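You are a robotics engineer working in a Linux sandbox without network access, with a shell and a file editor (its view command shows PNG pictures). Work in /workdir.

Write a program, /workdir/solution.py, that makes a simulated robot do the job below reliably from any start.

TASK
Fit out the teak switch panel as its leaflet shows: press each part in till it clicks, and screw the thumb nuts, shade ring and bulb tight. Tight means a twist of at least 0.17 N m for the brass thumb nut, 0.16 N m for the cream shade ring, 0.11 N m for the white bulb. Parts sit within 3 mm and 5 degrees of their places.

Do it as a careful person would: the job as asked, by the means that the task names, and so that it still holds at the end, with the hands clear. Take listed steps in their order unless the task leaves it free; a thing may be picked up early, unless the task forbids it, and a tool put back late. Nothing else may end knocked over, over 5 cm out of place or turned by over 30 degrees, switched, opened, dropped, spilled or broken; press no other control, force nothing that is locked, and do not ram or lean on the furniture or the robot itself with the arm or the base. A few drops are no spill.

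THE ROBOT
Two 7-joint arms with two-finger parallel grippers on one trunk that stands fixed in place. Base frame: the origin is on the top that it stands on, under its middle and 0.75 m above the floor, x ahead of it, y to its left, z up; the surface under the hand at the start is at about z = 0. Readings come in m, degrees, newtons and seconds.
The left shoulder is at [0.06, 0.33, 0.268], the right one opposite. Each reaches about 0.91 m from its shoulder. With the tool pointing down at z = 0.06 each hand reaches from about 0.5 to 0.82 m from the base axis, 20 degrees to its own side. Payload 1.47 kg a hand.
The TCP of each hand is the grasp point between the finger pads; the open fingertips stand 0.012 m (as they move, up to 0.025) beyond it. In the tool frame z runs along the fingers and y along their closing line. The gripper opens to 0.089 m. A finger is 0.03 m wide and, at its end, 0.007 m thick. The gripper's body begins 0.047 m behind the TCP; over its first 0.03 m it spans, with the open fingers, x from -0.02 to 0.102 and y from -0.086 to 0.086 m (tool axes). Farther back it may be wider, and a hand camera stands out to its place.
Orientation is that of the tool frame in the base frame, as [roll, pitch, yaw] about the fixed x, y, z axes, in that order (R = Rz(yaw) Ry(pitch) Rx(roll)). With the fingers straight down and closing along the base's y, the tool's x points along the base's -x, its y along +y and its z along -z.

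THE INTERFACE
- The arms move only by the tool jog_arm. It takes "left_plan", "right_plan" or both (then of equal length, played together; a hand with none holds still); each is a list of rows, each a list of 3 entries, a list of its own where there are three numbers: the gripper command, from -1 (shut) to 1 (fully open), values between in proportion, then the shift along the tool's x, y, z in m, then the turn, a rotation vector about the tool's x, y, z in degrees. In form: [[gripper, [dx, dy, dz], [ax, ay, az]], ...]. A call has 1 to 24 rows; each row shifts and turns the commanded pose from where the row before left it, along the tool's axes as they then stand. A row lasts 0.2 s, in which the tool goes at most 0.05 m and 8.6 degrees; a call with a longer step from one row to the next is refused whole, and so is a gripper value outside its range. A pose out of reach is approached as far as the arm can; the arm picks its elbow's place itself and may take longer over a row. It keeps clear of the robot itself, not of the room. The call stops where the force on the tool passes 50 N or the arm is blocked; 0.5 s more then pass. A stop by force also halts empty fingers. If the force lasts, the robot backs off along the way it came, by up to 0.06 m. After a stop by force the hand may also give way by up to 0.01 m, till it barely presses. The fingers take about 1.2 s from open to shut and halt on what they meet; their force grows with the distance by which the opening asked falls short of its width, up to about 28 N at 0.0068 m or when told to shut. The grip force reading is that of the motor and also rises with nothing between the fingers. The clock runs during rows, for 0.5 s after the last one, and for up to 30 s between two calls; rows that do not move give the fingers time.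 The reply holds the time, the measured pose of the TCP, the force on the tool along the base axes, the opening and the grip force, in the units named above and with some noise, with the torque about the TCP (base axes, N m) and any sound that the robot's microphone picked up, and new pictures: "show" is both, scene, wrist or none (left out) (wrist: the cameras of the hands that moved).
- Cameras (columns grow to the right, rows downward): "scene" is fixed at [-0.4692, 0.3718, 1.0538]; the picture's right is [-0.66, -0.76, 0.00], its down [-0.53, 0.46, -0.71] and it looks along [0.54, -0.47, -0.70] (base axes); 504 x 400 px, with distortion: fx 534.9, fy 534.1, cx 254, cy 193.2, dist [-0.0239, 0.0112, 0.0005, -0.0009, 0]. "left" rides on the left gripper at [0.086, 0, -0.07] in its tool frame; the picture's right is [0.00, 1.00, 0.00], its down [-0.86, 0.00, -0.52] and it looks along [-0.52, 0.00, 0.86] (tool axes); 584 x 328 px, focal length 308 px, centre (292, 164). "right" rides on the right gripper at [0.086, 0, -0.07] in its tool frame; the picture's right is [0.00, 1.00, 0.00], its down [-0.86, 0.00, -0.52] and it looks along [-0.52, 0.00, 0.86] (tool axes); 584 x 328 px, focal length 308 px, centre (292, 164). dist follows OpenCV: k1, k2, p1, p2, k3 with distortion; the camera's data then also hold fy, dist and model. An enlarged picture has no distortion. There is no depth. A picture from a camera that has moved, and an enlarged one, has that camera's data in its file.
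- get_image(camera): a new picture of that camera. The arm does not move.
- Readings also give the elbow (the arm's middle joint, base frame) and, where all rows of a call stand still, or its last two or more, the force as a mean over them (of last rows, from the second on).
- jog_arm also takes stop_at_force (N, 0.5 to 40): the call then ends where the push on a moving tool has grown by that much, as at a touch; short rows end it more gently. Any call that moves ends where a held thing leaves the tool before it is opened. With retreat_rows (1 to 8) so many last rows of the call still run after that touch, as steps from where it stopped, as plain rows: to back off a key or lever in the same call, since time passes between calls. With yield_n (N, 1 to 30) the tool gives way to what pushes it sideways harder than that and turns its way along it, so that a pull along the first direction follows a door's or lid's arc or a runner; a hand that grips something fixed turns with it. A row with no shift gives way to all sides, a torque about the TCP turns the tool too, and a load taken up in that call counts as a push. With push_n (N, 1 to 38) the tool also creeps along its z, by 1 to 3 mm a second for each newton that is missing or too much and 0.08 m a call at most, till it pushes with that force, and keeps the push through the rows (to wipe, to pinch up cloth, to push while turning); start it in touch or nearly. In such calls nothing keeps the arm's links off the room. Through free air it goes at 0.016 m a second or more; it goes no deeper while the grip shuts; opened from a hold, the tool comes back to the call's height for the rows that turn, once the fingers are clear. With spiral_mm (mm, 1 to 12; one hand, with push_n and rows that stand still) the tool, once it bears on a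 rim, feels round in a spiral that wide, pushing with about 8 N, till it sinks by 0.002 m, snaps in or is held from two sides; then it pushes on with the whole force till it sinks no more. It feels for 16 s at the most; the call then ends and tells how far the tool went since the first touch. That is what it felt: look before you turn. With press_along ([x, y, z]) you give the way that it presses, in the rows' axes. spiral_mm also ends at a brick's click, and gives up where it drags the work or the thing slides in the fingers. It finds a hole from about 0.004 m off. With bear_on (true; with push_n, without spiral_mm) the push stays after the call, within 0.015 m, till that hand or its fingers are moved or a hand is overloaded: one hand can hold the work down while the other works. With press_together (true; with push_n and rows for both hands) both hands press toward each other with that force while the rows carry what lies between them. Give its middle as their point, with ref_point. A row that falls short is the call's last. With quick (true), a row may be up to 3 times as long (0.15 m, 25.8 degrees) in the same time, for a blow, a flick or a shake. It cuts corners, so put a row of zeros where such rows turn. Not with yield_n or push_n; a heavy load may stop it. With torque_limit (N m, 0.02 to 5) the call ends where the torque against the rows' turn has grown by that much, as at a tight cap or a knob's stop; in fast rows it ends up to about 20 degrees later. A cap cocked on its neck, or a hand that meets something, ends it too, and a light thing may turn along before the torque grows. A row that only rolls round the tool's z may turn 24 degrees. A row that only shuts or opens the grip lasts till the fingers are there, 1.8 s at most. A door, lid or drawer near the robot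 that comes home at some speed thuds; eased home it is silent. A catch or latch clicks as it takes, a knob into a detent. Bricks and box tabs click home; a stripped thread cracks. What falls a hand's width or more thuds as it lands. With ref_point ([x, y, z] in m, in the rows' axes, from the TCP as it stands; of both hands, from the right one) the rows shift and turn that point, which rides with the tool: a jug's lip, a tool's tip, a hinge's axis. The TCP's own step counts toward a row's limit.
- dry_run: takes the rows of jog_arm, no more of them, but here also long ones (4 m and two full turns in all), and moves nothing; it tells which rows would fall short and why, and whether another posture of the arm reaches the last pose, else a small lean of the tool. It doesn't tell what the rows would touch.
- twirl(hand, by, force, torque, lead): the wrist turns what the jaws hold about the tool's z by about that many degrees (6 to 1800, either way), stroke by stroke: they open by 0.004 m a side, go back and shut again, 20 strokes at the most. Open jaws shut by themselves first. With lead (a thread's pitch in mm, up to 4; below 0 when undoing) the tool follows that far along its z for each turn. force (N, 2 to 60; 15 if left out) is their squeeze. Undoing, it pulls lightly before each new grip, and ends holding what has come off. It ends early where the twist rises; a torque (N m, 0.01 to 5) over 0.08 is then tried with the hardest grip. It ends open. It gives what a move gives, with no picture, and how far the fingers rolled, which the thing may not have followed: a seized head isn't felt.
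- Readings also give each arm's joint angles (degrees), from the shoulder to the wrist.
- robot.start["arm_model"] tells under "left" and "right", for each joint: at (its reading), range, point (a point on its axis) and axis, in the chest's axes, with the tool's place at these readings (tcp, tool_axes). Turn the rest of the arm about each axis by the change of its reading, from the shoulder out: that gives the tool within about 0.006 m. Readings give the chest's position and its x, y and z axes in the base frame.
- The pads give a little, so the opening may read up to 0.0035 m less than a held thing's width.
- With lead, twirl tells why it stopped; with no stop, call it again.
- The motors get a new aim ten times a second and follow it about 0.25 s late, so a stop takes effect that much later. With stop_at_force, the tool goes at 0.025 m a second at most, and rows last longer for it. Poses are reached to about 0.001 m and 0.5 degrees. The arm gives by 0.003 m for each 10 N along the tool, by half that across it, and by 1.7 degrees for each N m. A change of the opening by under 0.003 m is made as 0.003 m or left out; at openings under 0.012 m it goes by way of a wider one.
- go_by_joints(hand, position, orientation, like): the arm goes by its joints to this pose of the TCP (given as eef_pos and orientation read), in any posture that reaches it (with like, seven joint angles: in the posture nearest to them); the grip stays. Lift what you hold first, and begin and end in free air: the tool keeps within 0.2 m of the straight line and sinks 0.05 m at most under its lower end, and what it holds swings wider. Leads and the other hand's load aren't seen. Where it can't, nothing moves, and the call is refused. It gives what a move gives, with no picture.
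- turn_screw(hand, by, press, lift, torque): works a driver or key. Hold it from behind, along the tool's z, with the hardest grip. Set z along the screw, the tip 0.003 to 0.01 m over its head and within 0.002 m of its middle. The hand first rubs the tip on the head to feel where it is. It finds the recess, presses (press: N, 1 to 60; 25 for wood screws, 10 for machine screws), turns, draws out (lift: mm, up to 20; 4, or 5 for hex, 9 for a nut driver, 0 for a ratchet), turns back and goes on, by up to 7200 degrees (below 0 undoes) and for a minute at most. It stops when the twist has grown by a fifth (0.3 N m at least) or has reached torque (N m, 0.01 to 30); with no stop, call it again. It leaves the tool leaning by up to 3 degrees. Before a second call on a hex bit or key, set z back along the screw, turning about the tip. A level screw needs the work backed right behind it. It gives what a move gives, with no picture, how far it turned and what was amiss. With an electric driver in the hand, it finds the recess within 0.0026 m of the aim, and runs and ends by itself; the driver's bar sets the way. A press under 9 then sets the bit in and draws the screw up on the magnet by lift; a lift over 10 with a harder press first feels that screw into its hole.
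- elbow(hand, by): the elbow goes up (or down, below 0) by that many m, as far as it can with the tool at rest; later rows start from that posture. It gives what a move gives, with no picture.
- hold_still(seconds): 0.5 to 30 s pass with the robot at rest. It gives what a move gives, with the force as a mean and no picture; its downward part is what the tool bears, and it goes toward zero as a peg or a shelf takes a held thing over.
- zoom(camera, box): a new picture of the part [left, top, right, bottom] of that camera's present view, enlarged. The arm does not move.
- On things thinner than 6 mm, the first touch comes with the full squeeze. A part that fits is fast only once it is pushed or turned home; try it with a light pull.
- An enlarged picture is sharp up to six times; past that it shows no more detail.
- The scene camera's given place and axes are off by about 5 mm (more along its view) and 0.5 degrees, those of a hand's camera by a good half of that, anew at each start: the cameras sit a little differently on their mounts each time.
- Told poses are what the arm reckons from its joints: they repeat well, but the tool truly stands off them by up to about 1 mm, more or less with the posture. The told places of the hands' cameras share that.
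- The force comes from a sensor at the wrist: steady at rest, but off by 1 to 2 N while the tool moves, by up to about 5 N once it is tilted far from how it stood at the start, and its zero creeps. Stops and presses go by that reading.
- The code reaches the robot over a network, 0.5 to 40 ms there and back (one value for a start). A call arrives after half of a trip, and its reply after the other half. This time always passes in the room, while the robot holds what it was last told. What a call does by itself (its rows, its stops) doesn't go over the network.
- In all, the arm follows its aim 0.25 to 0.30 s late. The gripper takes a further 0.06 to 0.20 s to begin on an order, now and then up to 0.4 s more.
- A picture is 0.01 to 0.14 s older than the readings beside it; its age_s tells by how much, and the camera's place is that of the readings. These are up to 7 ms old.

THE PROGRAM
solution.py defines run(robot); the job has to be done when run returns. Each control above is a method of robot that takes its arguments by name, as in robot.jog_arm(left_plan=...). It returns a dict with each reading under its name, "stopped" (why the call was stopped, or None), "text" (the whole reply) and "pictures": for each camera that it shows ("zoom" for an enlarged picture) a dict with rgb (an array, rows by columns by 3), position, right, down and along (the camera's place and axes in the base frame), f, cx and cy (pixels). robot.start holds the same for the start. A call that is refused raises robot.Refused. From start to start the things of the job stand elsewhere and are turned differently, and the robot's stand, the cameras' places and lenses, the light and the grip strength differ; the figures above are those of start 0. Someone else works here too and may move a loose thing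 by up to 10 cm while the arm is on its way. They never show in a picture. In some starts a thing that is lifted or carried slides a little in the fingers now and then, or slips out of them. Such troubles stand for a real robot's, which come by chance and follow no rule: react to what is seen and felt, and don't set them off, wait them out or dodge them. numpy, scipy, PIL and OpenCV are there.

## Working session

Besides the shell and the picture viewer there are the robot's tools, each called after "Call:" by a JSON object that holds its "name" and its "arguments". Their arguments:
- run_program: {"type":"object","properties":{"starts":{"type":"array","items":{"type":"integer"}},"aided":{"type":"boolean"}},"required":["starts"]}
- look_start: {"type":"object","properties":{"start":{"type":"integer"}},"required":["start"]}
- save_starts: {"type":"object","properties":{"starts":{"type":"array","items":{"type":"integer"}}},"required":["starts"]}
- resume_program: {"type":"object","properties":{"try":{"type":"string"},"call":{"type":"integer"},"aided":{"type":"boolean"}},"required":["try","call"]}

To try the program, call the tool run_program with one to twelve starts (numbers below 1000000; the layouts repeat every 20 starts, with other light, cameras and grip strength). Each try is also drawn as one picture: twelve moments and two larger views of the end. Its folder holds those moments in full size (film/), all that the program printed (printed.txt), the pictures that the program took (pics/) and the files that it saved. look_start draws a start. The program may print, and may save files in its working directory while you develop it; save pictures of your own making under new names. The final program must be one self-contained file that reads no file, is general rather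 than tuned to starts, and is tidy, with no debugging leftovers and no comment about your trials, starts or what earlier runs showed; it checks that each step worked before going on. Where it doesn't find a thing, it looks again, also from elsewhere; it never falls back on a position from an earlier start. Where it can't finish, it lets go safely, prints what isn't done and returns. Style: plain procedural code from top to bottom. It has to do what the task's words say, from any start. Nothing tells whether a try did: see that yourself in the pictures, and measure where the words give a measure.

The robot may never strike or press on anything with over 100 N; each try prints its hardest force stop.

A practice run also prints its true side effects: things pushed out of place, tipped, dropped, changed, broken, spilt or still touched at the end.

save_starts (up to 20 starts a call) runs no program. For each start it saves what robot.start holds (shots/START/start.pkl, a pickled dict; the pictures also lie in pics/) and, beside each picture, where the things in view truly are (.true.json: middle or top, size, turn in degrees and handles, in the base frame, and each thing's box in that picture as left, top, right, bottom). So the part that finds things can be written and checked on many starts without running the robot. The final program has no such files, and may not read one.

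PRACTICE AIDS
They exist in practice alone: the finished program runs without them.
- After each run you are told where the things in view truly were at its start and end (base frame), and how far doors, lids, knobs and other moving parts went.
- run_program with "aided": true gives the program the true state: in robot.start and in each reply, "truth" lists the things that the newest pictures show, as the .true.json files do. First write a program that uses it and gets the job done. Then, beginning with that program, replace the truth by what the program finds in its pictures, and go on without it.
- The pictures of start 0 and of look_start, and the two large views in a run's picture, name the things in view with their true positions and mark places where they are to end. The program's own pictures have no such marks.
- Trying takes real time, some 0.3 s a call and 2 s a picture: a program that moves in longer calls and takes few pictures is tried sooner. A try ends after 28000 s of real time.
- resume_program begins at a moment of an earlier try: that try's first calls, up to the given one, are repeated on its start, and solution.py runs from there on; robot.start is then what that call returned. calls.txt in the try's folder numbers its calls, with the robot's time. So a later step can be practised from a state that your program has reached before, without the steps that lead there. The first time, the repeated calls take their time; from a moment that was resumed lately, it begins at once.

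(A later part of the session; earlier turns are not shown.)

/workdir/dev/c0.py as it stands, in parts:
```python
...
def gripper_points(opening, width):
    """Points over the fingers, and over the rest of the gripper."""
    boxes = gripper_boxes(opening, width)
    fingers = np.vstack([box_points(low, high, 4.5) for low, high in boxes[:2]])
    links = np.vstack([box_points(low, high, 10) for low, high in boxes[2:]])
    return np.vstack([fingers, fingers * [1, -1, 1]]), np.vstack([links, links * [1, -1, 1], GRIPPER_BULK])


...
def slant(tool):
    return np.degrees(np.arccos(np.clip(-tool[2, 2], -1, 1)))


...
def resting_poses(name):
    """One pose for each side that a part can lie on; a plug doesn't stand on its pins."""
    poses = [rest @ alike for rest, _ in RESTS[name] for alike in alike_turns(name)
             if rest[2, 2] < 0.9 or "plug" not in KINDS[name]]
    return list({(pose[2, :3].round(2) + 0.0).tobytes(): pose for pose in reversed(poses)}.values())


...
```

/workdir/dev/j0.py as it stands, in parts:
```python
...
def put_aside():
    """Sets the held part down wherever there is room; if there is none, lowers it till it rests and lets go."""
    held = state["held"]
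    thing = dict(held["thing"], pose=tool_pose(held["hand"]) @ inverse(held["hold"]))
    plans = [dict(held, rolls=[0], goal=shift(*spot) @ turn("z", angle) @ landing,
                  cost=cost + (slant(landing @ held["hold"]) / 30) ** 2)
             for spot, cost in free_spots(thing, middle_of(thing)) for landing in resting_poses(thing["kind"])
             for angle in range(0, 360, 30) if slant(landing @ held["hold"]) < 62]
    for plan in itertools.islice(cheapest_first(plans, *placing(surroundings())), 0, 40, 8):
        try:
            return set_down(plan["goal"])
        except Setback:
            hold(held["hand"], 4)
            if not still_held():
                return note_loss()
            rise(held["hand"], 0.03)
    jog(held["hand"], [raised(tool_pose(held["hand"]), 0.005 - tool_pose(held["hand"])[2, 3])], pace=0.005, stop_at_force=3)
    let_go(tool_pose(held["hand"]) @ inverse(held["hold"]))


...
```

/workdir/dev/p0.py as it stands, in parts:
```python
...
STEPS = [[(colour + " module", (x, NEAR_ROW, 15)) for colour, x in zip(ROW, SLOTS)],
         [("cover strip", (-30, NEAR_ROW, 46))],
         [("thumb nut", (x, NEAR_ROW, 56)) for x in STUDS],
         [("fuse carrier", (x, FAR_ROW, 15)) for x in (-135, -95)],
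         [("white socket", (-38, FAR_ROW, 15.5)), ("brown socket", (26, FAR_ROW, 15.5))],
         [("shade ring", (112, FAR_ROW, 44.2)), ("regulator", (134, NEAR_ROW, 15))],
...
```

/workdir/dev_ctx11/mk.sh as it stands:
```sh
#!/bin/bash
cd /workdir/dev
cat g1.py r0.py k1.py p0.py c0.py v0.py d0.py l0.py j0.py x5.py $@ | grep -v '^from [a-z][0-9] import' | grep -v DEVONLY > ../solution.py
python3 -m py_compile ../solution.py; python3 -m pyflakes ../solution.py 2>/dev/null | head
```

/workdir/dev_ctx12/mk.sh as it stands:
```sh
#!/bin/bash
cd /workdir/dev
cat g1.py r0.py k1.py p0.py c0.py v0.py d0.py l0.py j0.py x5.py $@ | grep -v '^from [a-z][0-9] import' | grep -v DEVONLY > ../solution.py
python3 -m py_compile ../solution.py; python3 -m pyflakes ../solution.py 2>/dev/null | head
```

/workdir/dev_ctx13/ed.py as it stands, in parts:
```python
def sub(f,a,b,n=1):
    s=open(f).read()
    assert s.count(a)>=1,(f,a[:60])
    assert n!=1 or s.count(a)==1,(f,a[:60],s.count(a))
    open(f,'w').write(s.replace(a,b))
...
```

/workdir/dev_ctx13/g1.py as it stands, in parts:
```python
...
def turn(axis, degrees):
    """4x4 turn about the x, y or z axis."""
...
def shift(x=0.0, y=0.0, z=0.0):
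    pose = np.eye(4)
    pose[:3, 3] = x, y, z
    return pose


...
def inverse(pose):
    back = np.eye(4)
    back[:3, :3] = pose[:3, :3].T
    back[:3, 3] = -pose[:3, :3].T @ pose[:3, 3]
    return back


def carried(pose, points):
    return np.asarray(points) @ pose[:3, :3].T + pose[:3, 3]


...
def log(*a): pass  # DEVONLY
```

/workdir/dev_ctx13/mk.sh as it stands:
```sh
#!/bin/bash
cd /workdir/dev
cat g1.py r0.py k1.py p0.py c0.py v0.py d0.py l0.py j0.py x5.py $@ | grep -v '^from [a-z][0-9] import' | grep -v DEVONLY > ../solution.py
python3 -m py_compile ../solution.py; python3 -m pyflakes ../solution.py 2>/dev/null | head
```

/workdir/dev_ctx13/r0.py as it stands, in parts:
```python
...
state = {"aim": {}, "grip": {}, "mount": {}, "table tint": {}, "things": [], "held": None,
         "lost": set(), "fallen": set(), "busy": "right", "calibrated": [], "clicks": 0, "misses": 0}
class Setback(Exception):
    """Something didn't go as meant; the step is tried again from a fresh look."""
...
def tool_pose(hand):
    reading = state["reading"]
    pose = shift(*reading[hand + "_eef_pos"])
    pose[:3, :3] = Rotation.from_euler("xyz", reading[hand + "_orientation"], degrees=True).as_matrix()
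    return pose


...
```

```bash
cd /workdir/dev; python3 - <<'E'
from ed import *
sub('j0.py','''    """Sets the held part down wherever there is room; if there is none, lowers it till it rests and lets go."""
    held = state["held"]
    thing = dict(held["thing"], pose=tool_pose(held["hand"]) @ inverse(held["hold"]))
    plans = [dict(held, rolls=[0], goal=shift(*spot) @ turn("z", angle) @ landing,
                  cost=cost + (slant(landing @ held["hold"]) / 30) ** 2)
             for spot, cost in free_spots(thing, middle_of(thing)) for landing in resting_poses(thing["kind"])
             for angle in range(0, 360, 30) if slant(landing @ held["hold"]) < 62]
''','''    """Sets the held part down on bare table: on one of its sides, or else just as it sits in the fingers. If there is no
    room anywhere, lowers it till it rests and lets go."""
    held = state["held"]
    thing = dict(held["thing"], pose=tool_pose(held["hand"]) @ inverse(held["hold"]))
    fingers = carried(tool_pose(held["hand"]), gripper_points(held["width"] + 0.008, held["width"])[0])
    lowest = min(carried(thing["pose"], thing["shape"]["points"])[:, 2].min(), fingers[:, 2].min() - 0.002)
    landings = [(landing, 0) for landing in resting_poses(thing["kind"]) if slant(landing @ held["hold"]) < 62]
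    landings.append((shift(*-middle_of(thing)[:2], -lowest) @ thing["pose"], 30))
    plans = [dict(held, rolls=[0], goal=shift(*spot) @ turn("z", angle) @ landing,
                  cost=cost + risk + (slant(landing @ held["hold"]) / 30) ** 2)
             for spot, cost in free_spots(thing, middle_of(thing)) for landing, risk in landings for angle in range(0, 360, 30)]
''')
E
grep -n "^STEPS" -A12 k1.py p0.py g1.py | head -30; grep -n "^def gripper_points" -A22 c0.py; grep -n "^def shift" -A6 g1.py; grep -n "def tumbled_poses" -A62 d0.py
```

```text
p0.py:129:STEPS = [[(colour + " module", (x, NEAR_ROW, 15)) for colour, x in zip(ROW, SLOTS)],
p0.py-130-         [("cover strip", (-30, NEAR_ROW, 46))],
p0.py-131-         [("thumb nut", (x, NEAR_ROW, 56)) for x in STUDS],
p0.py-132-         [("fuse carrier", (x, FAR_ROW, 15)) for x in (-135, -95)],
p0.py-133-         [("white socket", (-38, FAR_ROW, 15.5)), ("brown socket", (26, FAR_ROW, 15.5))],
p0.py-134-         [("shade ring", (112, FAR_ROW, 44.2)), ("regulator", (134, NEAR_ROW, 15))],
p0.py-135-         [("bulb", (112, FAR_ROW, 46)), ("knob", (134, NEAR_ROW, 45.5))],
p0.py-136-         [("charger", (-38, FAR_ROW, 29.5)), ("night light", (26, FAR_ROW, 29.5))]]
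p0.py-137-
p0.py-138-
p0.py-139-def rest_poses(name):
p0.py-140-    """The ways a kind of thing can lie on a level face, the usual one first, each with the headings that tell it apart."""
p0.py-141-    kind = KINDS[name]
30:def gripper_points(opening, width):
31-    """Points over the fingers, and over the rest of the gripper."""
32-    boxes = gripper_boxes(opening, width)
33-    fingers = np.vstack([box_points(low, high, 4.5) for low, high in boxes[:2]])
34-    links = np.vstack([box_points(low, high, 10) for low, high in boxes[2:]])
35-    return np.vstack([fingers, fingers * [1, -1, 1]]), np.vstack([links, links * [1, -1, 1], GRIPPER_BULK])
36-
37-
38-def finger_shape(gap):
39-    """Both fingers as they stand in the hand's own pictures."""
40-    outline = [(gap / MM / 2 + y, tip_reach(gap) / MM + z) for y, z in ((0, 0), (7, 0), (0, -62), (21, -62))]
41-    return dict(make_shape([np.array([[x, side * y, z] for x in (-16, 16) for y, z in outline]) * MM
42-                            for side in (1, -1)]), halo=MM)
43-
44-
45-def trunk():
46-    return [(MAST, np.eye(4))] + [(COLUMN, shift(*SHOULDER[hand][:2])) for hand in HANDS]
47-
48-
49-def clearance(points, obstacles, enough):
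50-    """The least distance from the points to the obstacles, up to enough; below 0 inside one."""
51-    least, low, high = enough, points.min(0), points.max(0)
52-    for shape, pose in obstacles:
25:def shift(x=0.0, y=0.0, z=0.0):
26-    pose = np.eye(4)
27-    pose[:3, 3] = x, y, z
28-    return pose
29-
30-
31-def step_pose(step):
```

```bash
cd /workdir/dev; grep -n "^def grasps" -B2 -A150 c0.py | sed -n 1,190p
```

```text
431-
432-
433:def grasps(name, pose, landing, hands, steepest=STEEP, makeshift=False, fall=0):
434-    """Ways to hold a part that lies at this pose, so that it can also be set down as landing shows, or let go by some fall
435-    above that. Makeshift ways hold it by one end, or come askew and turn it as the fingers shut."""
436-    kind = KINDS[name]
437-    floors = {0.0} | {other["pose"][2, 3] + KINDS[other["kind"]]["deck"] * MM for other in state["things"]
438-                      if "deck" in KINDS.get(other["kind"], {}) and other["kind"] != name
439-                      and clearance(carried(pose, kind["shape"]["points"]), [(other["shape"], other["pose"])], 1) < 0.02}
440-    ends = [dict(grip, half=5, middle=side * grip["half"], cost=grip["cost"] + 1.5)
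441-            for grip in kind["grips"] for side in (1, -1) if makeshift and grip["half"] >= 15]
442-    found = []
443-    for grip, bearing in itertools.product(kind["grips"] + ends, range(0, 1 if kind["turns"] else 180, 30)):
444-        grip = dict(grip, frame=turn("z", bearing) @ grip["frame"])
445-        if fall and not grip["cost"]:
446-            grip["deepest"] = -np.inf
447-        up, up_later = (pose @ grip["frame"])[2], (landing @ grip["frame"])[2]
448-        if max(abs(up[1]), abs(up_later[1])) > 0.45:
449-            continue
450-        askews = (0, -15, 15, -30, 30) if makeshift and min(2 * grip["half"], 30) >= grip["width"] else [0]
451-        for lean, floor in itertools.product(np.degrees(np.arctan2(up_later[0], up_later[2])) + LEANS, floors):
452-            axes = grip["frame"] @ turn("y", lean) @ turn("x", 180)
453-            if slant(pose @ axes) > STEEP or slant(landing @ axes) > steepest:
454-                continue
455-            held, cost = finger_place(grip, lean, [raised(pose, -floor), raised(landing, fall)])
456-            cost += (slant(landing @ axes) / 30) ** 2 + (slant(pose @ axes) / 60) ** 2
457-            for hand, roll, askew in itertools.product(hands, (0, 180), askews) if np.isfinite(cost) else []:
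458-                hold = held @ turn("z", roll)
459-                flat_sight = (slant(landing @ hold @ turn("y", STRAIGHT_DOWN)) / 62) ** 4
460-                found.append({"hand": hand, "hold": hold, "width": grip["width"] * MM, "askew": askew,
461-                              "cost": cost + flat_sight + abs(askew) / 8 + 0.4 * (hand != state["busy"])})
462-    return found
463-
464-
465-def picking(pose, obstacles):
466-    """Two tests for grasps of a part at this pose: the arm's strain, and the room for the opened fingers."""
467-    @remembering
468-    def room(hand, tool, width, span):
469-        cost, opening = min((crowding(hand, tool, span + spare, width, obstacles) + 0.003 / spare, span + spare)
470-                            for spare in (0.016, 0.011, 0.007))
471-        if np.isfinite(cost):
472-            cost += crowding(hand, tool @ shift(z=-BACK), opening, width, obstacles) / 2
473-        return cost, opening
474-
475-    def roomy(grasp):
476-        span = round(grasp["width"] + 0.04 * abs(np.sin(np.radians(grasp["askew"]))), 4)
477-        cost, grasp["opening"] = room(grasp["hand"], pick_pose(pose, grasp), grasp["width"], span)
478-        return cost
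479-    return (lambda grasp: 0.6 * strain_at(grasp["hand"], pick_pose(pose, grasp))), roomy
480-
481-
482-def placing(obstacles):
483-    """Two tests for grasps with a goal: the arm's strain there, and the room for the fingers to let go. An arm that is
484-    folded up can't press."""
485-    room = remembering(lambda hand, tool, width: crowding(hand, tool, width + 0.008, width, obstacles))
486-
487-    def tools(plan):
488-        return [plan["goal"] @ plan["hold"] @ turn("z", roll) for roll in plan.get("rolls", [0])]
489-
490-    def strain(plan):
491-        posture = posture_at(plan["hand"], tools(plan)[0])
492-        folded = np.exp(-max(posture["slack"], 0) / 0.005) if posture and plan.get("seating") else 0
493-        return strain_at(plan["hand"], *tools(plan)) + 6 * folded
494-    return strain, lambda plan: max(room(plan["hand"], tool, plan["width"]) for tool in tools(plan))
495-
496-
497-def alike_turns(name):
498-    """The turns about its own z after which a part looks the same."""
499-    return [turn("z", angle) for angle in np.arange(0, 360, 360 / (KINDS[name]["turns"] or 12))]
500-
501-
502-def upright_step(hand, seat):
503-    """The least step that brings a seat to where a hand works upright with ease: its arm neither folded up nor stretched
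504-    out, and well off the other arm's column."""
505-    place = seat[:3, 3]
506-    for side, nearest, farthest in ((hand, 0.208, 0.695), (other_hand(hand), 0.175, np.inf)):
507-        line = (place - SHOULDER[side]) * [1, 1, 0]
508-        place = place + line * (np.clip(np.linalg.norm(line), nearest, farthest) / np.linalg.norm(line) - 1)
509-    return place - seat[:3, 3]
510-
511-
512-def screwing_hands(seat, slack):
513-    return [hand for hand in state["calibrated"] if np.linalg.norm(upright_step(hand, seat)) < slack]
514-
515-
516-def seat_grasps(name, pose, seat, steepest=GENTLE):
517-    """Each grasp of a part at this pose with each way to turn it into its seat."""
518-    hands, rolls = state["calibrated"], [0]
519-    if "thread" in KINDS[name]:
520-        hands, rolls, steepest = screwing_hands(seat, 0.014), [0, STROKE / 2, STROKE], 1
521-    return [dict(grasp, goal=seat @ alike, seating=True, rolls=rolls)
522-            for grasp in grasps(name, pose, seat, hands, STEEP if "plug" in KINDS[name] else steepest)
523-            for alike in alike_turns(name)]
524-
525-
526-def direct_plans(thing, seat, steepest, unheeded=()):
527-    """Ways to take a part straight to its seat, best first."""
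528-    reach, room = picking(thing["pose"], surroundings(*unheeded))
529-    reach_later, room_later = placing(surroundings(thing, *unheeded))
530-    yield from cheapest_first(seat_grasps(thing["kind"], thing["pose"], seat, steepest), reach, reach_later, room, room_later)
531-
532-
533-def best_of_each_hand(entries, count, *tests):
534-    return [entry for hand in HANDS for entry in
535-            itertools.islice(cheapest_first([entry for entry in entries if entry["hand"] == hand], *tests), count)]
536-
537-
538-def resting_poses(name):
539-    """One pose for each side that a part can lie on; a plug doesn't stand on its pins."""
540-    poses = [rest @ alike for rest, _ in RESTS[name] for alike in alike_turns(name)
541-             if rest[2, 2] < 0.9 or "plug" not in KINDS[name]]
542-    return list({(pose[2, :3].round(2) + 0.0).tobytes(): pose for pose in reversed(poses)}.values())
543-
544-
545-def landings(name, lying):
546-    """The ways to set a part down on the table: as it lies, or nearer to upright."""
547-    poses = resting_poses(name)
548-    same = max(poses, key=lambda pose: pose[2, :3] @ lying[2, :3])
549-    return [same] + [pose for pose in poses if pose[2, 2] > same[2, 2] + 0.4]
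550-
551-
552-def ferry_grasps(name, pose, landing):
553-    """Ways to hold a part for setting it down as landing shows. One that is too small for slanting fingers to turn it
554-    over on the table is let go a little above it."""
555-    for fall in (0, 0.012, 0.016) if KINDS[name]["shape"]["radius"] < SMALL else [0]:
556-        found = [dict(grasp, fall=fall) for grasp in grasps(name, pose, landing, HANDS, makeshift=True, fall=fall)]
557-        if found:
558-            return found
559-    return []
560-
561-
562-def ferry_plans(thing, seat, spots, unheeded=()):
563-    """Ways to set a part down on a free spot from where it can go to its seat, best first. With no seat, it is to lie so
564-    that it can be turned nearer to upright from there."""
565-    name, others = thing["kind"], surroundings(thing, *unheeded)
566-    plans = []
567-    for landing in landings(name, thing["pose"]) if spots else []:
568-        choices = ferry_grasps(name, thing["pose"], landing)
569-        picks = best_of_each_hand(choices, 8, *picking(thing["pose"], surroundings(*unheeded)))
570-        if not picks:
571-            continue
572-        if seat is None:
573-            onward = [grasp for later in landings(name, landing)[1:] for grasp in ferry_grasps(name, landing, later)] or None
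574-        else:
575-            onward = best_of_each_hand(seat_grasps(name, landing, seat), 6, *placing(others))
576-        for (spot, cost), angle in itertools.product(spots if onward != [] else [], range(0, 360, 30)):
577-            rest = shift(*spot) @ turn("z", angle) @ landing
578-            cost += min((later["cost"] for later in onward or []), default=0) - 10 * landing[2, 2]
579-            plans += [dict(pick, goal=raised(rest, pick["fall"]), rest=rest, onward=onward, seating=False,
580-                           cost=pick["cost"] + cost) for pick in picks]
581-    ways_on = {}
582-
583-    def way_on(plan):
```

```bash
cd /workdir/dev; cat > t_aside.py <<'E'
STEPS[:] = [STEPS[4], STEPS[7]]
_line_up, _put_aside, _resting = line_up, put_aside, resting_poses
_done = set()
def line_up(seat):
    home = _line_up(seat)
    name = state["held"]["thing"]["kind"]
    if name not in _done and name != "brown socket":
        _done.add(name)
        raise Setback("forced")
    return home
def put_aside():
    global resting_poses
    resting_poses = lambda name: []
    log("ASIDE", state["held"]["thing"]["kind"])
    try:
        _put_aside()
    finally:
        resting_poses = _resting
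    log("ASIDE DONE", tool_pose(state["busy"])[:3, 3], middle_of(state["things"][-1]))
E
./mk.sh t_aside.py; grep -n "^def snap" -A24 *0.py | head -40; sed -n '/^def tumbled_poses/,/^def take_stock/p' d0.py | head -150
```

```text
l0.py:9:def snap(hand):
l0.py-10-    """A view from a hand's camera. It is taken as an enlargement, which has no distortion."""
l0.py-11-    hold(hand, 1)
l0.py-12-    state["aim"][hand] = tool_pose(hand)
l0.py-13-    reply = state["robot"].zoom(camera=hand, box=PICTURE)
l0.py-14-    view = make_view(reply["pictures"]["zoom"], hand, tool_pose(hand), finger_gap(hand))
l0.py-15-    keep_shot(reply, view)  # DEV
l0.py-16-    return view
l0.py-17-
l0.py-18-
l0.py-19-def aimed(hand, place, distance, bearing, tilt, aside=0):
l0.py-20-    """The tool's pose at which the hand's camera sees a place from that far, so many degrees off its middle."""
l0.py-21-    tool = turn("z", bearing) @ turn("y", tilt) @ turn("x", 180)
l0.py-22-    return shift(*(place - carried(tool @ state["mount"][hand] @ turn("y", aside), [0, 0, distance]))) @ tool
l0.py-23-
l0.py-24-
l0.py-25-def look_poses(place, distance, hands, oblique=False):
l0.py-26-    """Poses from which a hand has a free view of a place, from straight above or obliquely, best first."""
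l0.py-27-    obstacles = surroundings()
l0.py-28-    patch = place + np.vstack([circle(35, 0)[::4], [[0, 0, 0]]])
l0.py-29-    tall = [(shape, pose) for shape, pose in obstacles if shape["high"][2] > 0.2]
l0.py-30-
l0.py-31-    def hindrance(option):
l0.py-32-        if clearance(carried(option["tool"], np.vstack(gripper_points(WIDEST, WIDEST))), obstacles, 0.02) < 0.015:
l0.py-33-            return np.inf
```

```bash
cd /workdir/dev; cat d0.py | sed -n 60,300p
```

```text
    return view["f"] / max(carried(inverse(view["camera"]), place)[2], 0.01)


def shows(view, thing, margin=0):
    pixel = pixels_of(view, middle_of(thing))
    return in_picture(view, pixel, margin) and view["open"][int(pixel[1]), int(pixel[0])]


def is_deck(thing):
    """Whether parts may lie on this thing; on the board they are looked for only once one has gone astray."""
    return "deck" in KINDS.get(thing["kind"], {}) and ("seat" not in thing or bool(state["lost"]))


def lies_over(thing, place, margin=0):
    return np.all(np.abs(carried(inverse(thing["pose"]), place)[:2]) < thing["shape"]["high"][:2] + margin)


def covered(view, things, margin):
    """Which pixels show the robot or these things; of a thing to stand on, only its holes and what rises from it."""
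    mask = np.zeros(view["open"].shape, np.uint8)
    for thing in things:
        shape = thing["shape"]
        if is_deck(thing):
            holes = {"bodies": [{"points": outline} for outline in shape["marks"]]}
            mask |= grown(silhouette(view, shape, thing["pose"]), 6) & coloured(view, KINDS[thing["kind"]]["colour"])
            mask |= grown(silhouette(view, holes, thing["pose"]), 2) & coloured(view, "dark")
            shape = {"bodies": shape["bodies"][1:]}
        mask |= silhouette(view, shape, thing["pose"])
    return grown(mask, margin) | ~view["open"]


def likeness(thing, views, taken):
    """How well a thing's colour fills its outline in the views and stays within it (0 to 1)."""
    kind = KINDS[thing["kind"]]
    counts = np.zeros(6)
    for view, hidden in zip(views, taken):
        outline = silhouette(view, thing["shape"], thing["pose"])
        left, top, width, height = cv2.boundingRect(outline)
        box = np.s_[max(top - 6, 0):top + height + 6, max(left - 6, 0):left + width + 6]
        outline, free, own = outline[box], ~hidden[box], coloured(view, kind["colour"])[box]
        inner, rim = grown(outline, -1) & free, grown(outline, 5) & ~grown(outline, 1) & free
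        counts += [np.count_nonzero(mask) for mask in (inner, inner & own, rim, rim & own,
                   inner & coloured(view, "blue")[box], inner & ~own & coloured(view, "table")[box])]
    inner, filled, rim, spilt, blue, bare = counts
    dotted = thing["kind"] == "fuse carrier" and thing["pose"][2, 2] > 0.9
    dots = 1 if (blue > 0.015 * inner) == dotted else 0.6
    solid = kind.get("solid", 0.8)
    gaps = 1 - min(1, 2.5 * bare / (inner + 1)) * (solid > 0.65)
    return min(1, filled / (inner + 1) / solid) * (1 - spilt / (rim + 1)) * gaps * dots


def decks_at(view, pixel, height):
    """The heights of what a part may stand on whose middle shows at this pixel, so high above its foot."""
    decks, table = [], True
    for thing in filter(is_deck, state["things"]):
        deck = thing["pose"][2, 3] + KINDS[thing["kind"]]["deck"] * MM
        decks += [deck] * int(lies_over(thing, places_of(view, pixel, height + deck), 0.005 * bool(state["lost"])))
        table &= not lies_over(thing, places_of(view, pixel, height))
    return decks + [0.0] * int(table or not decks)


def guesses_at(name, view, pixel, span):
    """Poses of a kind of thing near a pixel, a few for each way it can lie; the best matching come first."""
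    shape = KINDS[name]["shape"]
    found = []
    for rest, headings in RESTS[name] + (FALLEN if name == "cover strip" and name in state["lost"] else []):
        height = carried(rest, shape["middle"])[2]
        for deck in [0] if "deck" in KINDS[name] else decks_at(view, pixel, height):
            spot = shift(*places_of(view, pixel, height + deck)[:2], deck)
            slid = sorted((slide_shape(KINDS[name], spot @ turn("z", angle) @ rest, view, span) for angle in headings),
                          key=lambda guess: -guess[0])
            found += slid[:2 if found else 4]
    found.sort(key=lambda guess: -guess[0])
    return [pose for match, pose in found if match > max(0.25, 0.75 * found[0][0])]


def tumbled_guesses(name, views, taken, pixel, span):
    """The best fits near a pixel of the first view for a part that may lie at any slant."""
    view, shape = views[0], KINDS[name]["shape"]
    middle = places_of(view, pixel, max(decks_at(view, pixel, 0.02)) + 0.018)
    slid = sorted((slide_shape(KINDS[name], shift(*middle) @ pose, view, span) for pose in tumbled_poses(name)),
                  key=lambda guess: -guess[0])
    guesses = [rated(name, pose, views, taken, (5, 4, 3, 2, 1.5, 1), True) for _, pose in slid[:16]]
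    best = max(guesses, key=lambda guess: guess["sure"])
    sight = middle_of(best) - view["camera"][:3, 3]
    guesses += [rated(name, shift(*sight * step) @ best["pose"], views, taken, (4, 3, 2, 1.5, 1, 1), True)
                for step in (-0.1, -0.05, 0, 0.05, 0.1)]
    return [guess for guess in guesses if carried(guess["pose"], shape["points"])[:, 2].min() > -0.005]


def rated(name, pose, views, taken, reaches=(3, 2, 1.5, 1), tumbled=False):
    """A thing of this kind fitted to the views from this pose on, with how sure that is. One with a row of like windows
    is also tried a window further either way."""
    kind, things = KINDS[name], []
    usual = name in state["fallen"] or (abs(pose[2, 2] - RESTS[name][0][0][2, 2]) < 0.3 and abs(pose[2, 0]) < 0.5)
    spread = (6, 6, 6, 5, 5, 8) if tumbled or (name == "cover strip" and pose[2, 3] > MM) else (6, 6, 0, 0, 0, 8)
    for along in kind.get("repeats", [0]):
        fitted, share = fit_shape(kind["shape"], pose @ shift(along * MM), views, spread, reaches=reaches)
        thing = {"kind": name, "shape": kind["shape"], "pose": fitted, "share": share, "tumbled": tumbled}
        things.append(dict(thing, sure=share * likeness(thing, views, taken) * (1 if usual and not tumbled else 0.85)))
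    return max(things, key=lambda thing: thing["sure"])


def blurred(mask, pixels):
    size = 2 * int(1.2 * pixels) + 1
    return cv2.blur(cv2.blur(mask.astype(np.float32), (size, size)), (size, size))


def summit(heights):
    """The pixel with the greatest value, and that value."""
    _, most, _, pixel = cv2.minMaxLoc(heights)
    return np.array(pixel, float), most


def disc(view, pixel, radius):
    return cv2.circle(np.zeros(view["open"].shape, np.uint8), (int(pixel[0]), int(pixel[1])), int(radius), 1, -1) > 0


def find_flat(name, views):
    """The board, the rack or the strip, from views that look straight down; None if it isn't there."""
    kind = KINDS[name]
    found = []
    for view in views:
        own = [other for other in views if other["hand"] == view["hand"]]
        radius = kind["shape"]["radius"] * view["f"] / view["camera"][2, 3]
        mass = blurred(coloured(view, kind["colour"]), 0.45 * radius)
        for _ in range(2):
            pixel, most = summit(mass)
            mass[disc(view, pixel, 1.2 * radius)] = 0
            pixel = np.clip(pixel, view["centre"] - [150, 20], view["centre"] + [150, 20])
            for pose in guesses_at(name, view, pixel, 150)[:6] if most > 0.3 * kind["solid"] else []:
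                found.append(rated(name, pose, own, [~other["open"] for other in own], (5, 4, 3, 3, 2, 1.5, 1, 1)))
    best = max(found, key=lambda thing: thing["sure"], default=None)
    return best if best and best["sure"] > 0.35 else None


def identify(pixel, views, taken):
    """What part lies round a pixel of the first view, with the other likely guesses; None if it is like no part."""
    view = views[0]
    scale = scale_at(view, places_of(view, pixel, 0.02))
    peaks, guesses = {}, []

    def possible(guess):
        return ((guess["kind"] in state["lost"] or not lies_over(the("board"), middle_of(guess)))
                and silhouette(view, guess["shape"], guess["pose"])[disc(view, pixel, 3)].any())

    for name in PARTS:
        kind = KINDS[name]
        radius = kind["shape"]["radius"] * scale
        mass = blurred(coloured(view, kind["colour"]) & ~taken[0], 0.45 * radius)
        peak, most = summit(mass * disc(view, pixel, 0.8 * radius))
        if most > 0.3 * kind.get("solid", 1):
            peaks[name] = peak, int(0.9 * radius)
            guesses += filter(possible, [rated(name, pose, views, taken) for pose in guesses_at(name, view, *peaks[name])])
    if all(guess["sure"] < 0.55 for guess in guesses):
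        for name in sorted(state["fallen"] & set(peaks)):
            guesses += filter(possible, tumbled_guesses(name, views, taken, *peaks[name]))
    guesses.sort(key=lambda guess: -guess["sure"])
    if not guesses or guesses[0]["sure"] < 0.25:
        return None
    return dict(guesses[0], guesses=[guess for guess in guesses if guess["sure"] > 0.6 * guesses[0]["sure"]])


def find_parts(views, zone):
    """Adds to the known things the parts that these views from above show in a zone of the table's cells."""
    taken = [covered(view, state["things"], 3) for view in views]
    left, merits = [], []
    for view, hidden in zip(views, taken):
        rows, columns = np.indices(hidden.shape)
        places = places_of(view, np.dstack([columns, rows]), 0.0)
        cells = (places[..., 1::-1] - CELLS[0, 0, 1::-1]) / CELL
        inside = cv2.remap(zone.astype(np.uint8), cells.astype(np.float32), None, cv2.INTER_NEAREST) > 0
        left.append(np.any([coloured(view, KINDS[name]["colour"]) for name in PARTS], 0) & inside & ~hidden)
        room = cv2.distanceTransform(np.pad(view["open"], 1).astype(np.uint8), cv2.DIST_L2, 3)[1:-1, 1:-1]
        steep = view["camera"][2, 3] / np.linalg.norm(places - view["camera"][:3, 3], axis=2)
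        merits.append((np.minimum(room + 10, 45) * steep).astype(np.float32))
    for _ in range(120):
        masses = [blurred(mask, 0.005 * view["f"] / view["camera"][2, 3]) for view, mask in zip(views, left)]
        peaks = [summit(np.where(mass > 0.5, mass * merit, 0)) for mass, merit in zip(masses, merits)]
        first = int(np.argmax([most for _, most in peaks]))
        pixel, most = peaks[first]
        if most == 0:
            break
        place = places_of(views[first], pixel, 0.015)
        own = [first] + [k for k, view in enumerate(views) if k != first and view["hand"] == views[first]["hand"]
                         and in_picture(view, pixels_of(view, place))]
        thing = identify(pixel, [views[k] for k in own], [taken[k] for k in own])
        log("SPOT", place, thing and (thing["kind"], round(thing["sure"], 2)))  # DEV
        if thing and all(np.linalg.norm(middle_of(thing) - middle_of(other)) > 0.017 for other in loose_parts()):
            state["things"].append(thing)
        for k, view in enumerate(views):
            left[k] &= ~disc(view, pixels_of(view, place), 0.012 * scale_at(view, place))
            if thing:
                outline = silhouette(view, thing["shape"], thing["pose"])
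                left[k] &= ~grown(outline, 4)
                taken[k] |= grown(outline, 1)


# ---------------------------------------------------------------- a map of the table

CELL = 0.003
CELLS = np.stack(np.meshgrid(np.arange(-0.03, 0.66, CELL), np.arange(-1.1, 0.8, CELL), [0.0], indexing="ij"), -1)[:, :, 0]


def from_above(view, mask):
    """A mask of a view, laid on the cells of the table's plane."""
    return cv2.remap(mask.astype(np.uint8), pixels_of(view, CELLS).astype(np.float32), None, cv2.INTER_NEAREST) > 0


def seen_as(colour, views):
    return np.any([from_above(view, coloured(view, colour)) for view in views], 0)


def patches(mask, least):
    """The cell places of each connected patch of at least that area (m2)."""
    _, labels = cv2.connectedComponents(mask.astype(np.uint8))
    return [CELLS[labels == k] for k in np.flatnonzero(np.bincount(labels.ravel()) * CELL ** 2 > least) if k > 0]


def clutter(points, name):
    return {"kind": name, "shape": make_shape([points]), "pose": np.eye(4)}


def table_top(bare):
    """The cells that belong to the table: it ends to the right where no more wood is seen."""
    wooden = np.convolve(bare.mean(0) > 0.2, np.ones(25), "same") > 24.5
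    return np.broadcast_to(np.arange(len(wooden)) >= wooden.argmax() - 12, bare.shape)


def find_stands(sheets):
    """The leaflets on their sloping stands: wide white patches that rise from the far side of the table."""
    stands = []
    for places in patches(grown(grown(sheets & (CELLS[..., 0] > 0.35), 2), -2), 0.006):
        rows, counts = np.unique(places[:, 0], return_counts=True)
        front = rows[np.argmax(counts > 0.5 * np.percentile(counts, 70))] - CELL
        upper = places[places[:, 0] > front + 0.12, 1]
        low, high = upper.min(initial=9), upper.max(initial=-9)
        if high - low > 0.03:
            stands.append(clutter(np.array([[front + x, y, z] for y in (low, high)
                                            for x, z in ((0, 0), (0, 0.01), (0.145, 0.26), (0.25, 0))]), "stand"))
    return stands
```

```bash
cd /workdir/dev; sed -n 36,110p l0.py; sed -n '/^def make_view/,/^def /p' v0.py; cat ../runs/052_start198/pics/1470_zoom.json; sed -n '/^def tumbled_poses/,/^def /p' p0.py
```

```text
        return 8 * hidden.mean() + crowding(option["hand"], option["tool"], WIDEST, WIDEST, obstacles)

    options = []
    for hand, bearing, tilt, aside, more in itertools.product(hands, range(0, 360, 20), (0, 15, 31, -15, -27), (0, -22, 22),
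                                                              (0, 0.05)):
        tool = aimed(hand, place, distance + more, bearing, STRAIGHT_DOWN + tilt, aside)
        options.append({"hand": hand, "tool": tool, "cost": ((tilt - 31 * oblique) / 20) ** 2 + (aside / 15) ** 2 + 30 * more
                        + 1.2 * (hand != state["busy"]) + apart(tool, state["aim"][hand])[1] / 300})
    return cheapest_first(options, lambda option: strain_at(option["hand"], option["tool"]), hindrance)


def view_from(hand, tool, lowest=0.0):
    """Takes a hand to a pose and gives its view from there; None if it can't get there."""
    use(hand)
    if not travel(hand, tool, lowest=lowest):
        log("NO VIEW")  # DEV
        return None
    if not state["held"] and finger_gap(hand) < WIDEST - 0.003:
        set_fingers(hand, WIDEST)
    return snap(hand)


def view_of(place, distance, oblique=False):
    hands = [state["held"]["hand"]] if state["held"] else HANDS
    for option in itertools.islice(look_poses(place, distance, hands, oblique), 0, 24, 3):
        view = view_from(option["hand"], option["tool"])
        if view:
            return view
    raise Setback("no hand can look there")


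def survey_views():
    """Views straight down on all of the table."""
    views = []
    for hand, stops in SURVEY.items():
        for y in stops:
            views.append(view_from(hand, aimed(hand, np.array([0.31, y, 0]), 0.4, -90, STRAIGHT_DOWN), 0.25))
    return [view for view in views if view]


def fit_mount(hand, views):
    """Finds how a hand's camera really sits, from views of the board from several sides. Tells whether they agree."""
    board, told = the("board"), state["mount"][hand]
    posed = free_pose(BOARD, board["pose"], (8, 8, 0, 0, 0, 1.5))

    def mount(amounts):
        return told @ step_pose(amounts[:6] * np.repeat([0.003, np.radians(0.3)], 3))

    def arrange(amounts):
        return [view["camera"] @ inverse(view["tool"] @ mount(amounts)) @ posed(amounts[6:]) for view in views]

    amounts, share = fit_edges([(BOARD, view, view["robot"]) for view in views], arrange, 9,
                               (9, 8, 7, 6, 5, 4, 3, 2, 1.5, 1.5, 1, 1))
    log("MOUNT", hand, len(views), amounts.round(2), round(share, 2))  # DEV
    if share < 0.35:
        return False
    state["mount"][hand], board["pose"] = mount(amounts), posed(amounts[6:])
    return True


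def calibrate(hand, overviews):
    """Looks at the board from several sides, so that this hand's camera can guide parts into it."""
    board = the("board")["pose"]
    along = np.clip(carried(inverse(board), SHOULDER[hand])[0], -0.09, 0.09)
    tools = []
    for option in look_poses(carried(board, [along, 0, BOARD_TOP * MM]), 0.21, [hand]):
        if option["cost"] > 7 or len(tools) == 4:
            break
        if all(apart(option["tool"], other)[1] > 65 for other in tools):
            tools.append(option["tool"])
    if len(tools) < 3:
        return
    views = [view_from(hand, tool, 0.2) for tool in sorted(tools, key=lambda tool: posture_at(hand, tool)["joints"][6])]
    views = [view for view in views if view]
    if len(views) >= 3 and fit_mount(hand, views + [view for view in overviews if view["hand"] == hand]):
def make_view(picture, hand, tool, gap):
    """A picture with its camera, what of the robot stands in it, and its tints: how much lighter, warmer and greener
    than the table each pixel is."""
    rgb = picture["rgb"].astype(np.float32)
    state["mount"].setdefault(hand, inverse(tool) @ told_camera(picture))  # DEV
    view = {"tones": cv2.GaussianBlur(np.sqrt(rgb + 4) * 16, (0, 0), 0.8), "hand": hand, "tool": tool,
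            "camera": tool @ state["mount"][hand], "f": picture["f"],
            "centre": np.array([picture["cx"], picture["cy"]]) - 0.5, "robot": [(finger_shape(gap), tool)] + trunk()}
    view["rgb"] = picture["rgb"]  # DEV
    view["open"] = ~grown(sum(silhouette(view, *item) for item in view["robot"]), 2)
    mixes = np.array([[1 / 3, 1 / 3, 1 / 3], [1, 0, -1], [-0.5, 1, -0.5]], np.float32)
    tints = np.log(cv2.GaussianBlur(rgb, (0, 0), 0.8) + 6) @ mixes.T
    samples = tints[::3, ::3][view["open"][::3, ::3]]
    table = state["table tint"].get(hand, np.median(samples, 0))
    for _ in range(4):
        alike = np.sum(((samples - table) / [0.5, 0.14, 0.035]) ** 2, 1) < 1
        if alike.mean() > 0.08:
            table = np.median(samples[alike], 0)
    state["table tint"].setdefault(hand, table)
    view["tints"] = tints - table.astype(np.float32)
    view["tt"] = table  # DEV
    return view


# ---------------------------------------------------------------- fitting shapes to pictures


def hidden_by(shape, pose, eye, points, grow):
{"position": [0.2969, -0.2484, 0.2797], "right": [0.9859, 0.1675, -0.0026], "down": [0.1675, -0.9859, 0.0033], "along": [-0.0021, -0.0036, -1.0], "f": 307.8, "cx": 292.0, "cy": 164.0, "age_s": 0.038}def tumbled_poses(name):
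    """Poses at all slants, about the origin, as a part may have them that leans on something."""
    turns, centred, poses = KINDS[name]["turns"], shift(*-KINDS[name]["shape"]["middle"]), []
    for tilt in range(20, 180, 20):
        count = round(16 * np.sin(np.radians(tilt)) / turns) if turns else 1
        poses += [turn("z", angle) @ turn("x", tilt) @ turn("z", side) @ centred
                  for side in np.linspace(0, 360 / (turns or 1), count, endpoint=False) for angle in range(0, 360, 15)]
    return poses


PARTS = [name for name in KINDS if "deck" not in KINDS[name]]
RESTS = {name: rest_poses(name) for name in KINDS}
# After a fall the strip may also lie on the board, or lean on it.
FALLEN = [(shift(z=height * MM) @ turn("y", pitch), np.arange(0, 180, 3)) for height in (18, 33, 46, 60)
          for pitch in (0, -7, 7, -14, 14, -22, 22) if height > 120 * np.sin(np.radians(abs(pitch)))]
```

```bash
cd /workdir/dev; ls -t *.py | head -20; sed -n '/^def take_stock/,/^def survey(/p' l0.py; sed -n '/^def look_at/,/^$/p' l0.py; sed -n 1,40p r0.py; sed -n '/^def told_camera/,/^$/p' v0.py; ls /workdir/shots | head -3
```

```text
t_aside.py
j0.py
d0.py
c0.py
p0.py
xr.py
mkres2.py
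t46.py
t49.py
t48.py
t47.py
t45.py
t44.py
t43.py
l0.py
t42.py
r0.py
t41.py
t40.py
xd.py
def take_stock(views, zone):
    """Replaces what is known of the loose things in a zone of the table by what these views show."""
    def inside(thing):
        return zone[footprint(thing)].mean() > 0.5 if footprint(thing).any() else False

    bare = seen_as("table", views)
    forget([thing for thing in loose_parts() if inside(thing)])
    doubtful = [thing for thing in state["things"] if thing["kind"] == "clutter" and inside(thing)]
    forget(doubtful)
    find_parts(views, zone)
    clear = bare | grown(explained(views), 2)
    state["things"] += [thing for thing in doubtful if clear[footprint(thing)].mean() < 0.6]
    state["bare"] |= bare


def mark_clutter(views):
    """Adds what is neither table nor a known thing as a thing to keep clear of; a wide one may also be tall."""
    seen = np.any([from_above(view, view["open"]) for view in views], 0)
    unknown = seen & state["top"] & ~state["bare"] & ~grown(explained(views), 3)
    for places in patches(grown(grown(unknown, -1), 1), 0.00012):
        height = 0.16 if len(places) * CELL ** 2 > 0.002 else 0.03
        state["things"].append(clutter(np.vstack([places, places + height * UP]), "clutter"))


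def survey():
def look_at(place, distance=0.22, oblique=False):
    """Takes a fresh look at what lies round a place. Returns the view."""
    view = view_of(place, distance, oblique)
    for thing in state["things"]:
        if thing["kind"] in ("rack", "cover strip") and "seat" not in thing and shows(view, thing, 20):
            seen = rated(thing["kind"], thing["pose"], [view], [~view["open"]], (6, 4, 3, 2, 1.5, 1))
            thing.update(seen if seen["sure"] > 0.3 else {"sure": 0.0})
    take_stock([view], near_cells(place, 0.42 * distance) & grown(from_above(view, view["open"]), -3) & state["top"]
               | near_cells(place, 0.04))
    return view

from g1 import *

# ---------------------------------------------------------------- moving the arms

HANDS = ("left", "right")
WIDEST = 0.0887
SHOULDER = {"left": np.array([0.06, 0.33, 0.268]), "right": np.array([0.06, -0.33, 0.268])}
state = {"aim": {}, "grip": {}, "mount": {}, "table tint": {}, "things": [], "held": None,
         "lost": set(), "fallen": set(), "busy": "right", "calibrated": [], "clicks": 0, "misses": 0}


class Setback(Exception):
    """Something didn't go as meant; the step is tried again from a fresh look."""


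class Unseen(Setback):
    """A search of the whole table didn't show a thing."""


def tool_pose(hand):
    reading = state["reading"]
    pose = shift(*reading[hand + "_eef_pos"])
    pose[:3, :3] = Rotation.from_euler("xyz", reading[hand + "_orientation"], degrees=True).as_matrix()
    return pose


def joint_angles(hand):
    return np.array(state["reading"][hand + "_joint angles"])


def finger_gap(hand):
    return state["reading"][hand + "_finger_gap"]


def tip_reach(gap):
    """How far the fingertips stand beyond the TCP at this opening."""
    return np.sqrt(0.055 ** 2 - (0.0355 - (WIDEST - gap) / 2) ** 2) - 0.030


def raised(pose, height):
def told_camera(picture):
    camera = shift(*picture["position"])
    axes = np.stack([picture["right"], picture["down"], picture["along"]], 1)
    camera[:3, :3] = Rotation.from_matrix(axes).as_matrix()
    return camera

0
1
10
```

Call:
{"name": "run_program", "arguments": {"starts": [18,10,2,7], "aided": true}}

```text
start 18: the program ran to its end; ended at 954 s after 778 calls; force stops 0; side effects: none; picture: runs/053_start18/film.png
truly, at the start (base frame, m): teak board middle [0.296, -0.252, 0.034], turned -94.0 degrees; cream cover strip middle [0.444, -0.301, 0.005], turned 88.0 degrees; red indicator module middle [0.009, -0.165, 0.022], turned 72.0 degrees; white switch module middle [0.411, 0.062, 0.022], turned -141.0 degrees; white switch module middle [0.011, 0.121, 0.022], turned 50.0 degrees; brown switch module middle [0.105, 0.005, 0.022], turned 134.0 degrees; white switch module middle [0.257, 0.188, 0.022], turned -68.0 degrees; brown switch module middle [0.079, -0.225, 0.022], turned -7.0 degrees; black bell push module middle [0.239, 0.029, 0.022], turned -126.0 degrees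; brass thumb nut middle [0.38, -0.006, 0.009], turned -148.0 degrees; brass thumb nut middle [0.248, 0.268, 0.009], turned -82.0 degrees; porcelain fuse carrier middle [0.336, 0.05, 0.022], turned 74.0 degrees; porcelain fuse carrier middle [0.443, 0.176, 0.022], turned 177.0 degrees; white socket module middle [0.322, -0.628, 0.015], turned 104.0 degrees; brown socket module middle [0.072, -0.535, 0.015], turned -157.0 degrees; black charger middle [0.154, -0.679, 0.011], turned -135.0 degrees
truly, at the end (base frame, m): teak board middle [0.296, -0.252, 0.034], turned -93.0 degrees; cream cover strip middle [0.443, -0.301, 0.005], turned 88.0 degrees; red indicator module middle [0.009, -0.165, 0.022], turned 72.0 degrees; white switch module middle [0.411, 0.062, 0.022], turned -141.0 degrees; white switch module middle [0.011, 0.121, 0.022], turned 50.0 degrees; brown switch module middle [0.105, 0.005, 0.022], turned 134.0 degrees; white switch module middle [0.257, 0.188, 0.022], turned -68.0 degrees; brown switch module middle [0.079, -0.225, 0.022], turned -7.0 degrees; black bell push module middle [0.239, 0.029, 0.022], turned -126.0 degrees; brass thumb nut middle [0.38, -0.006, 0.009], turned -148.0 degrees; brass thumb nut middle [0.248, 0.268, 0.009], turned -82.0 degrees; porcelain fuse carrier middle [0.336, 0.05, 0.022], turned 74.0 degrees; porcelain fuse carrier middle [0.443, 0.176, 0.022], turned 177.0 degrees; white socket module middle [0.336, -0.216, 0.031], turned 86.0 degrees; brown socket module middle [0.332, -0.28, 0.031], turned 87.0 degrees; black charger middle [0.336, -0.216, 0.06], turned 86.0 degrees
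white socket: forced
charger: forced
charger: the charger isn't as it was
charger: the charger isn't as it was
night light: no fingertip gets to the night light
night light: no fingertip gets to the night light
night light: no fingertip gets to the night light
night light: no fingertip gets to the night light
night light: no fingertip gets to the night light
night light: no fingertip gets to the night light
night light: no fingertip gets to the night light
night light: no fingertip gets to the night light
night light: no fingertip gets to the night light
night light: no fingertip gets to the night light
night light: no fingertip gets to the night light
night light: no fingertip gets to the night light
night light: no fingertip gets to the night light
night light: no fingertip gets to the night light
night light: no fingertip gets to the night light
night light: no fingertip gets to the night light
Not done: night light

start 10: the program ran to its end; ended at 528 s after 479 calls; force stops 0; side effects: none; picture: runs/053_start10/film.png
truly, at the start (base frame, m): teak board middle [0.292, -0.258, 0.034], turned -88.0 degrees; cream cover strip middle [0.425, -0.22, 0.005], turned -90.0 degrees; red indicator module middle [0.363, -0.032, 0.022], turned 115.0 degrees; white switch module middle [0.057, -0.201, 0.022], turned -26.0 degrees; white switch module middle [0.115, -0.011, 0.022], turned -34.0 degrees; brown switch module middle [0.239, 0.117, 0.022], turned -51.0 degrees; white switch module middle [0.192, 0.189, 0.022], turned -50.0 degrees; brown switch module middle [0.111, -0.11, 0.022], turned -36.0 degrees; black bell push module middle [0.381, 0.025, 0.022], turned 63.0 degrees; brass thumb nut middle [0.33, 0.087, 0.009], turned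 126.0 degrees; brass thumb nut middle [0.463, 0.2, 0.009], turned -151.0 degrees; porcelain fuse carrier middle [0.066, 0.162, 0.022], turned 102.0 degrees; porcelain fuse carrier middle [0.293, -0.036, 0.022], turned -75.0 degrees; white socket module middle [0.152, -0.426, 0.015], turned -95.0 degrees; black charger middle [0.433, -0.349, 0.02], turned -32.0 degrees; green night light middle [0.308, -0.473, 0.031], turned -175.0 degrees
truly, at the end (base frame, m): teak board middle [0.292, -0.258, 0.034], turned -88.0 degrees; cream cover strip middle [0.425, -0.22, 0.005], turned -90.0 degrees; red indicator module middle [0.363, -0.032, 0.022], turned 115.0 degrees; white switch module middle [0.057, -0.201, 0.022], turned -26.0 degrees; white switch module middle [0.115, -0.011, 0.022], turned -34.0 degrees; brown switch module middle [0.239, 0.117, 0.022], turned -51.0 degrees; white switch module middle [0.192, 0.189, 0.022], turned -50.0 degrees; brown switch module middle [0.111, -0.11, 0.022], turned -36.0 degrees; black bell push module middle [0.381, 0.025, 0.022], turned 63.0 degrees; brass thumb nut middle [0.33, 0.087, 0.009], turned 126.0 degrees; brass thumb nut middle [0.463, 0.2, 0.009], turned -151.0 degrees; porcelain fuse carrier middle [0.066, 0.162, 0.022], turned 102.0 degrees; porcelain fuse carrier middle [0.293, -0.036, 0.022], turned -75.0 degrees; white socket module middle [0.329, -0.219, 0.031], turned 92.0 degrees; brown socket module middle [0.331, -0.283, 0.031], turned 92.0 degrees; black charger middle [0.329, -0.218, 0.06], turned 92.0 degrees
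white socket: forced
charger: forced
night light: forced
All parts are fitted.

start 2: the program ran to its end; ended at 649 s after 549 calls; force stops 0; side effects: none; picture: runs/053_start2/film.png
truly, at the start (base frame, m): teak board middle [0.275, -0.25, 0.034], turned -90.0 degrees; cream cover strip middle [0.415, -0.13, 0.005], turned -83.0 degrees; red indicator module middle [0.33, 0.23, 0.022], turned -88.0 degrees; white switch module middle [0.289, 0.018, 0.022], turned -6.0 degrees; white switch module middle [0.326, 0.145, 0.022], turned -46.0 degrees; brown switch module middle [0.142, 0.119, 0.022], turned 45.0 degrees; white switch module middle [0.176, 0.052, 0.022], turned 175.0 degrees; brown switch module middle [0.13, -0.202, 0.022], turned -91.0 degrees; black bell push module middle [0.031, 0.149, 0.022], turned 29.0 degrees; brass thumb nut middle [0.237, 0.056, 0.009], turned 38.0 degrees; brass thumb nut middle [0.41, 0.045, 0.009], turned 171.0 degrees; porcelain fuse carrier middle [0.5, 0.107, 0.022], turned 90.0 degrees; porcelain fuse carrier middle [0.148, -0.058, 0.022], turned -5.0 degrees; white socket module middle [0.283, -0.568, 0.015], turned -38.0 degrees; brown socket module middle [0.32, -0.657, 0.015], turned 118.0 degrees; green night light middle [0.416, -0.336, 0.031], turned 65.0 degrees
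truly, at the end (base frame, m): teak board middle [0.275, -0.25, 0.034], turned -90.0 degrees; cream cover strip middle [0.415, -0.13, 0.005], turned -83.0 degrees; red indicator module middle [0.33, 0.23, 0.022], turned -88.0 degrees; white switch module middle [0.289, 0.018, 0.022], turned -6.0 degrees; white switch module middle [0.326, 0.145, 0.022], turned -46.0 degrees; brown switch module middle [0.142, 0.119, 0.022], turned 45.0 degrees; white switch module middle [0.176, 0.052, 0.022], turned 175.0 degrees; brown switch module middle [0.13, -0.202, 0.022], turned -91.0 degrees; black bell push module middle [0.031, 0.149, 0.022], turned 29.0 degrees; brass thumb nut middle [0.237, 0.056, 0.009], turned 38.0 degrees; brass thumb nut middle [0.41, 0.045, 0.009], turned 171.0 degrees; porcelain fuse carrier middle [0.5, 0.107, 0.022], turned 90.0 degrees; porcelain fuse carrier middle [0.148, -0.058, 0.022], turned -5.0 degrees; white socket module middle [0.313, -0.212, 0.031], turned -90.0 degrees; brown socket module middle [0.313, -0.276, 0.031], turned -90.0 degrees; black charger middle [0.313, -0.212, 0.06], turned -90.0 degrees
white socket: forced
charger: the fingers didn't get the charger
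charger: forced
charger: the charger isn't as it was
charger: the charger isn't as it was
night light: forced
All parts are fitted.

start 7: the program ran to its end; ended at 794 s after 611 calls; force stops 0; side effects: none; picture: runs/053_start7/film.png
truly, at the start (base frame, m): teak board middle [0.281, -0.246, 0.034], turned -91.0 degrees; cream cover strip middle [0.439, -0.241, 0.005], turned -88.0 degrees; red indicator module middle [0.248, 0.205, 0.022], turned 151.0 degrees; white switch module middle [0.341, 0.167, 0.022], turned 38.0 degrees; white switch module middle [0.291, 0.021, 0.022], turned -4.0 degrees; brown switch module middle [0.126, 0.143, 0.022], turned 99.0 degrees; white switch module middle [0.074, -0.062, 0.022], turned 116.0 degrees; brown switch module middle [0.101, 0.037, 0.022], turned -87.0 degrees; black bell push module middle [0.289, 0.098, 0.022], turned 162.0 degrees; brass thumb nut middle [0.19, 0.004, 0.009], turned -45.0 degrees; brass thumb nut middle [0.371, 0.017, 0.009], turned 66.0 degrees; porcelain fuse carrier middle [0.522, 0.056, 0.022], turned -21.0 degrees; porcelain fuse carrier middle [0.547, 0.14, 0.022], turned 137.0 degrees; white socket module middle [0.345, -0.526, 0.015], turned 63.0 degrees; brown socket module middle [0.359, -0.667, 0.015], turned 119.0 degrees; black charger middle [0.423, -0.415, 0.011], turned 119.0 degrees
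truly, at the end (base frame, m): teak board middle [0.281, -0.246, 0.034], turned -91.0 degrees; cream cover strip middle [0.439, -0.241, 0.005], turned -88.0 degrees; red indicator module middle [0.248, 0.205, 0.022], turned 151.0 degrees; white switch module middle [0.341, 0.167, 0.022], turned 38.0 degrees; white switch module middle [0.291, 0.021, 0.022], turned -4.0 degrees; brown switch module middle [0.126, 0.143, 0.022], turned 99.0 degrees; white switch module middle [0.074, -0.062, 0.022], turned 116.0 degrees; brown switch module middle [0.101, 0.037, 0.022], turned -87.0 degrees; black bell push module middle [0.289, 0.098, 0.022], turned 162.0 degrees; brass thumb nut middle [0.19, 0.004, 0.009], turned -45.0 degrees; brass thumb nut middle [0.371, 0.017, 0.009], turned 66.0 degrees; porcelain fuse carrier middle [0.522, 0.056, 0.022], turned -21.0 degrees; porcelain fuse carrier middle [0.547, 0.14, 0.022], turned 137.0 degrees; white socket module middle [0.319, -0.209, 0.031], turned -91.0 degrees; brown socket module middle [0.318, -0.273, 0.031], turned 89.0 degrees; black charger middle [0.319, -0.209, 0.06], turned -91.0 degrees
white socket: forced
charger: forced
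charger: the charger isn't as it was
charger: the charger isn't as it was
night light: forced
All parts are fitted.
```

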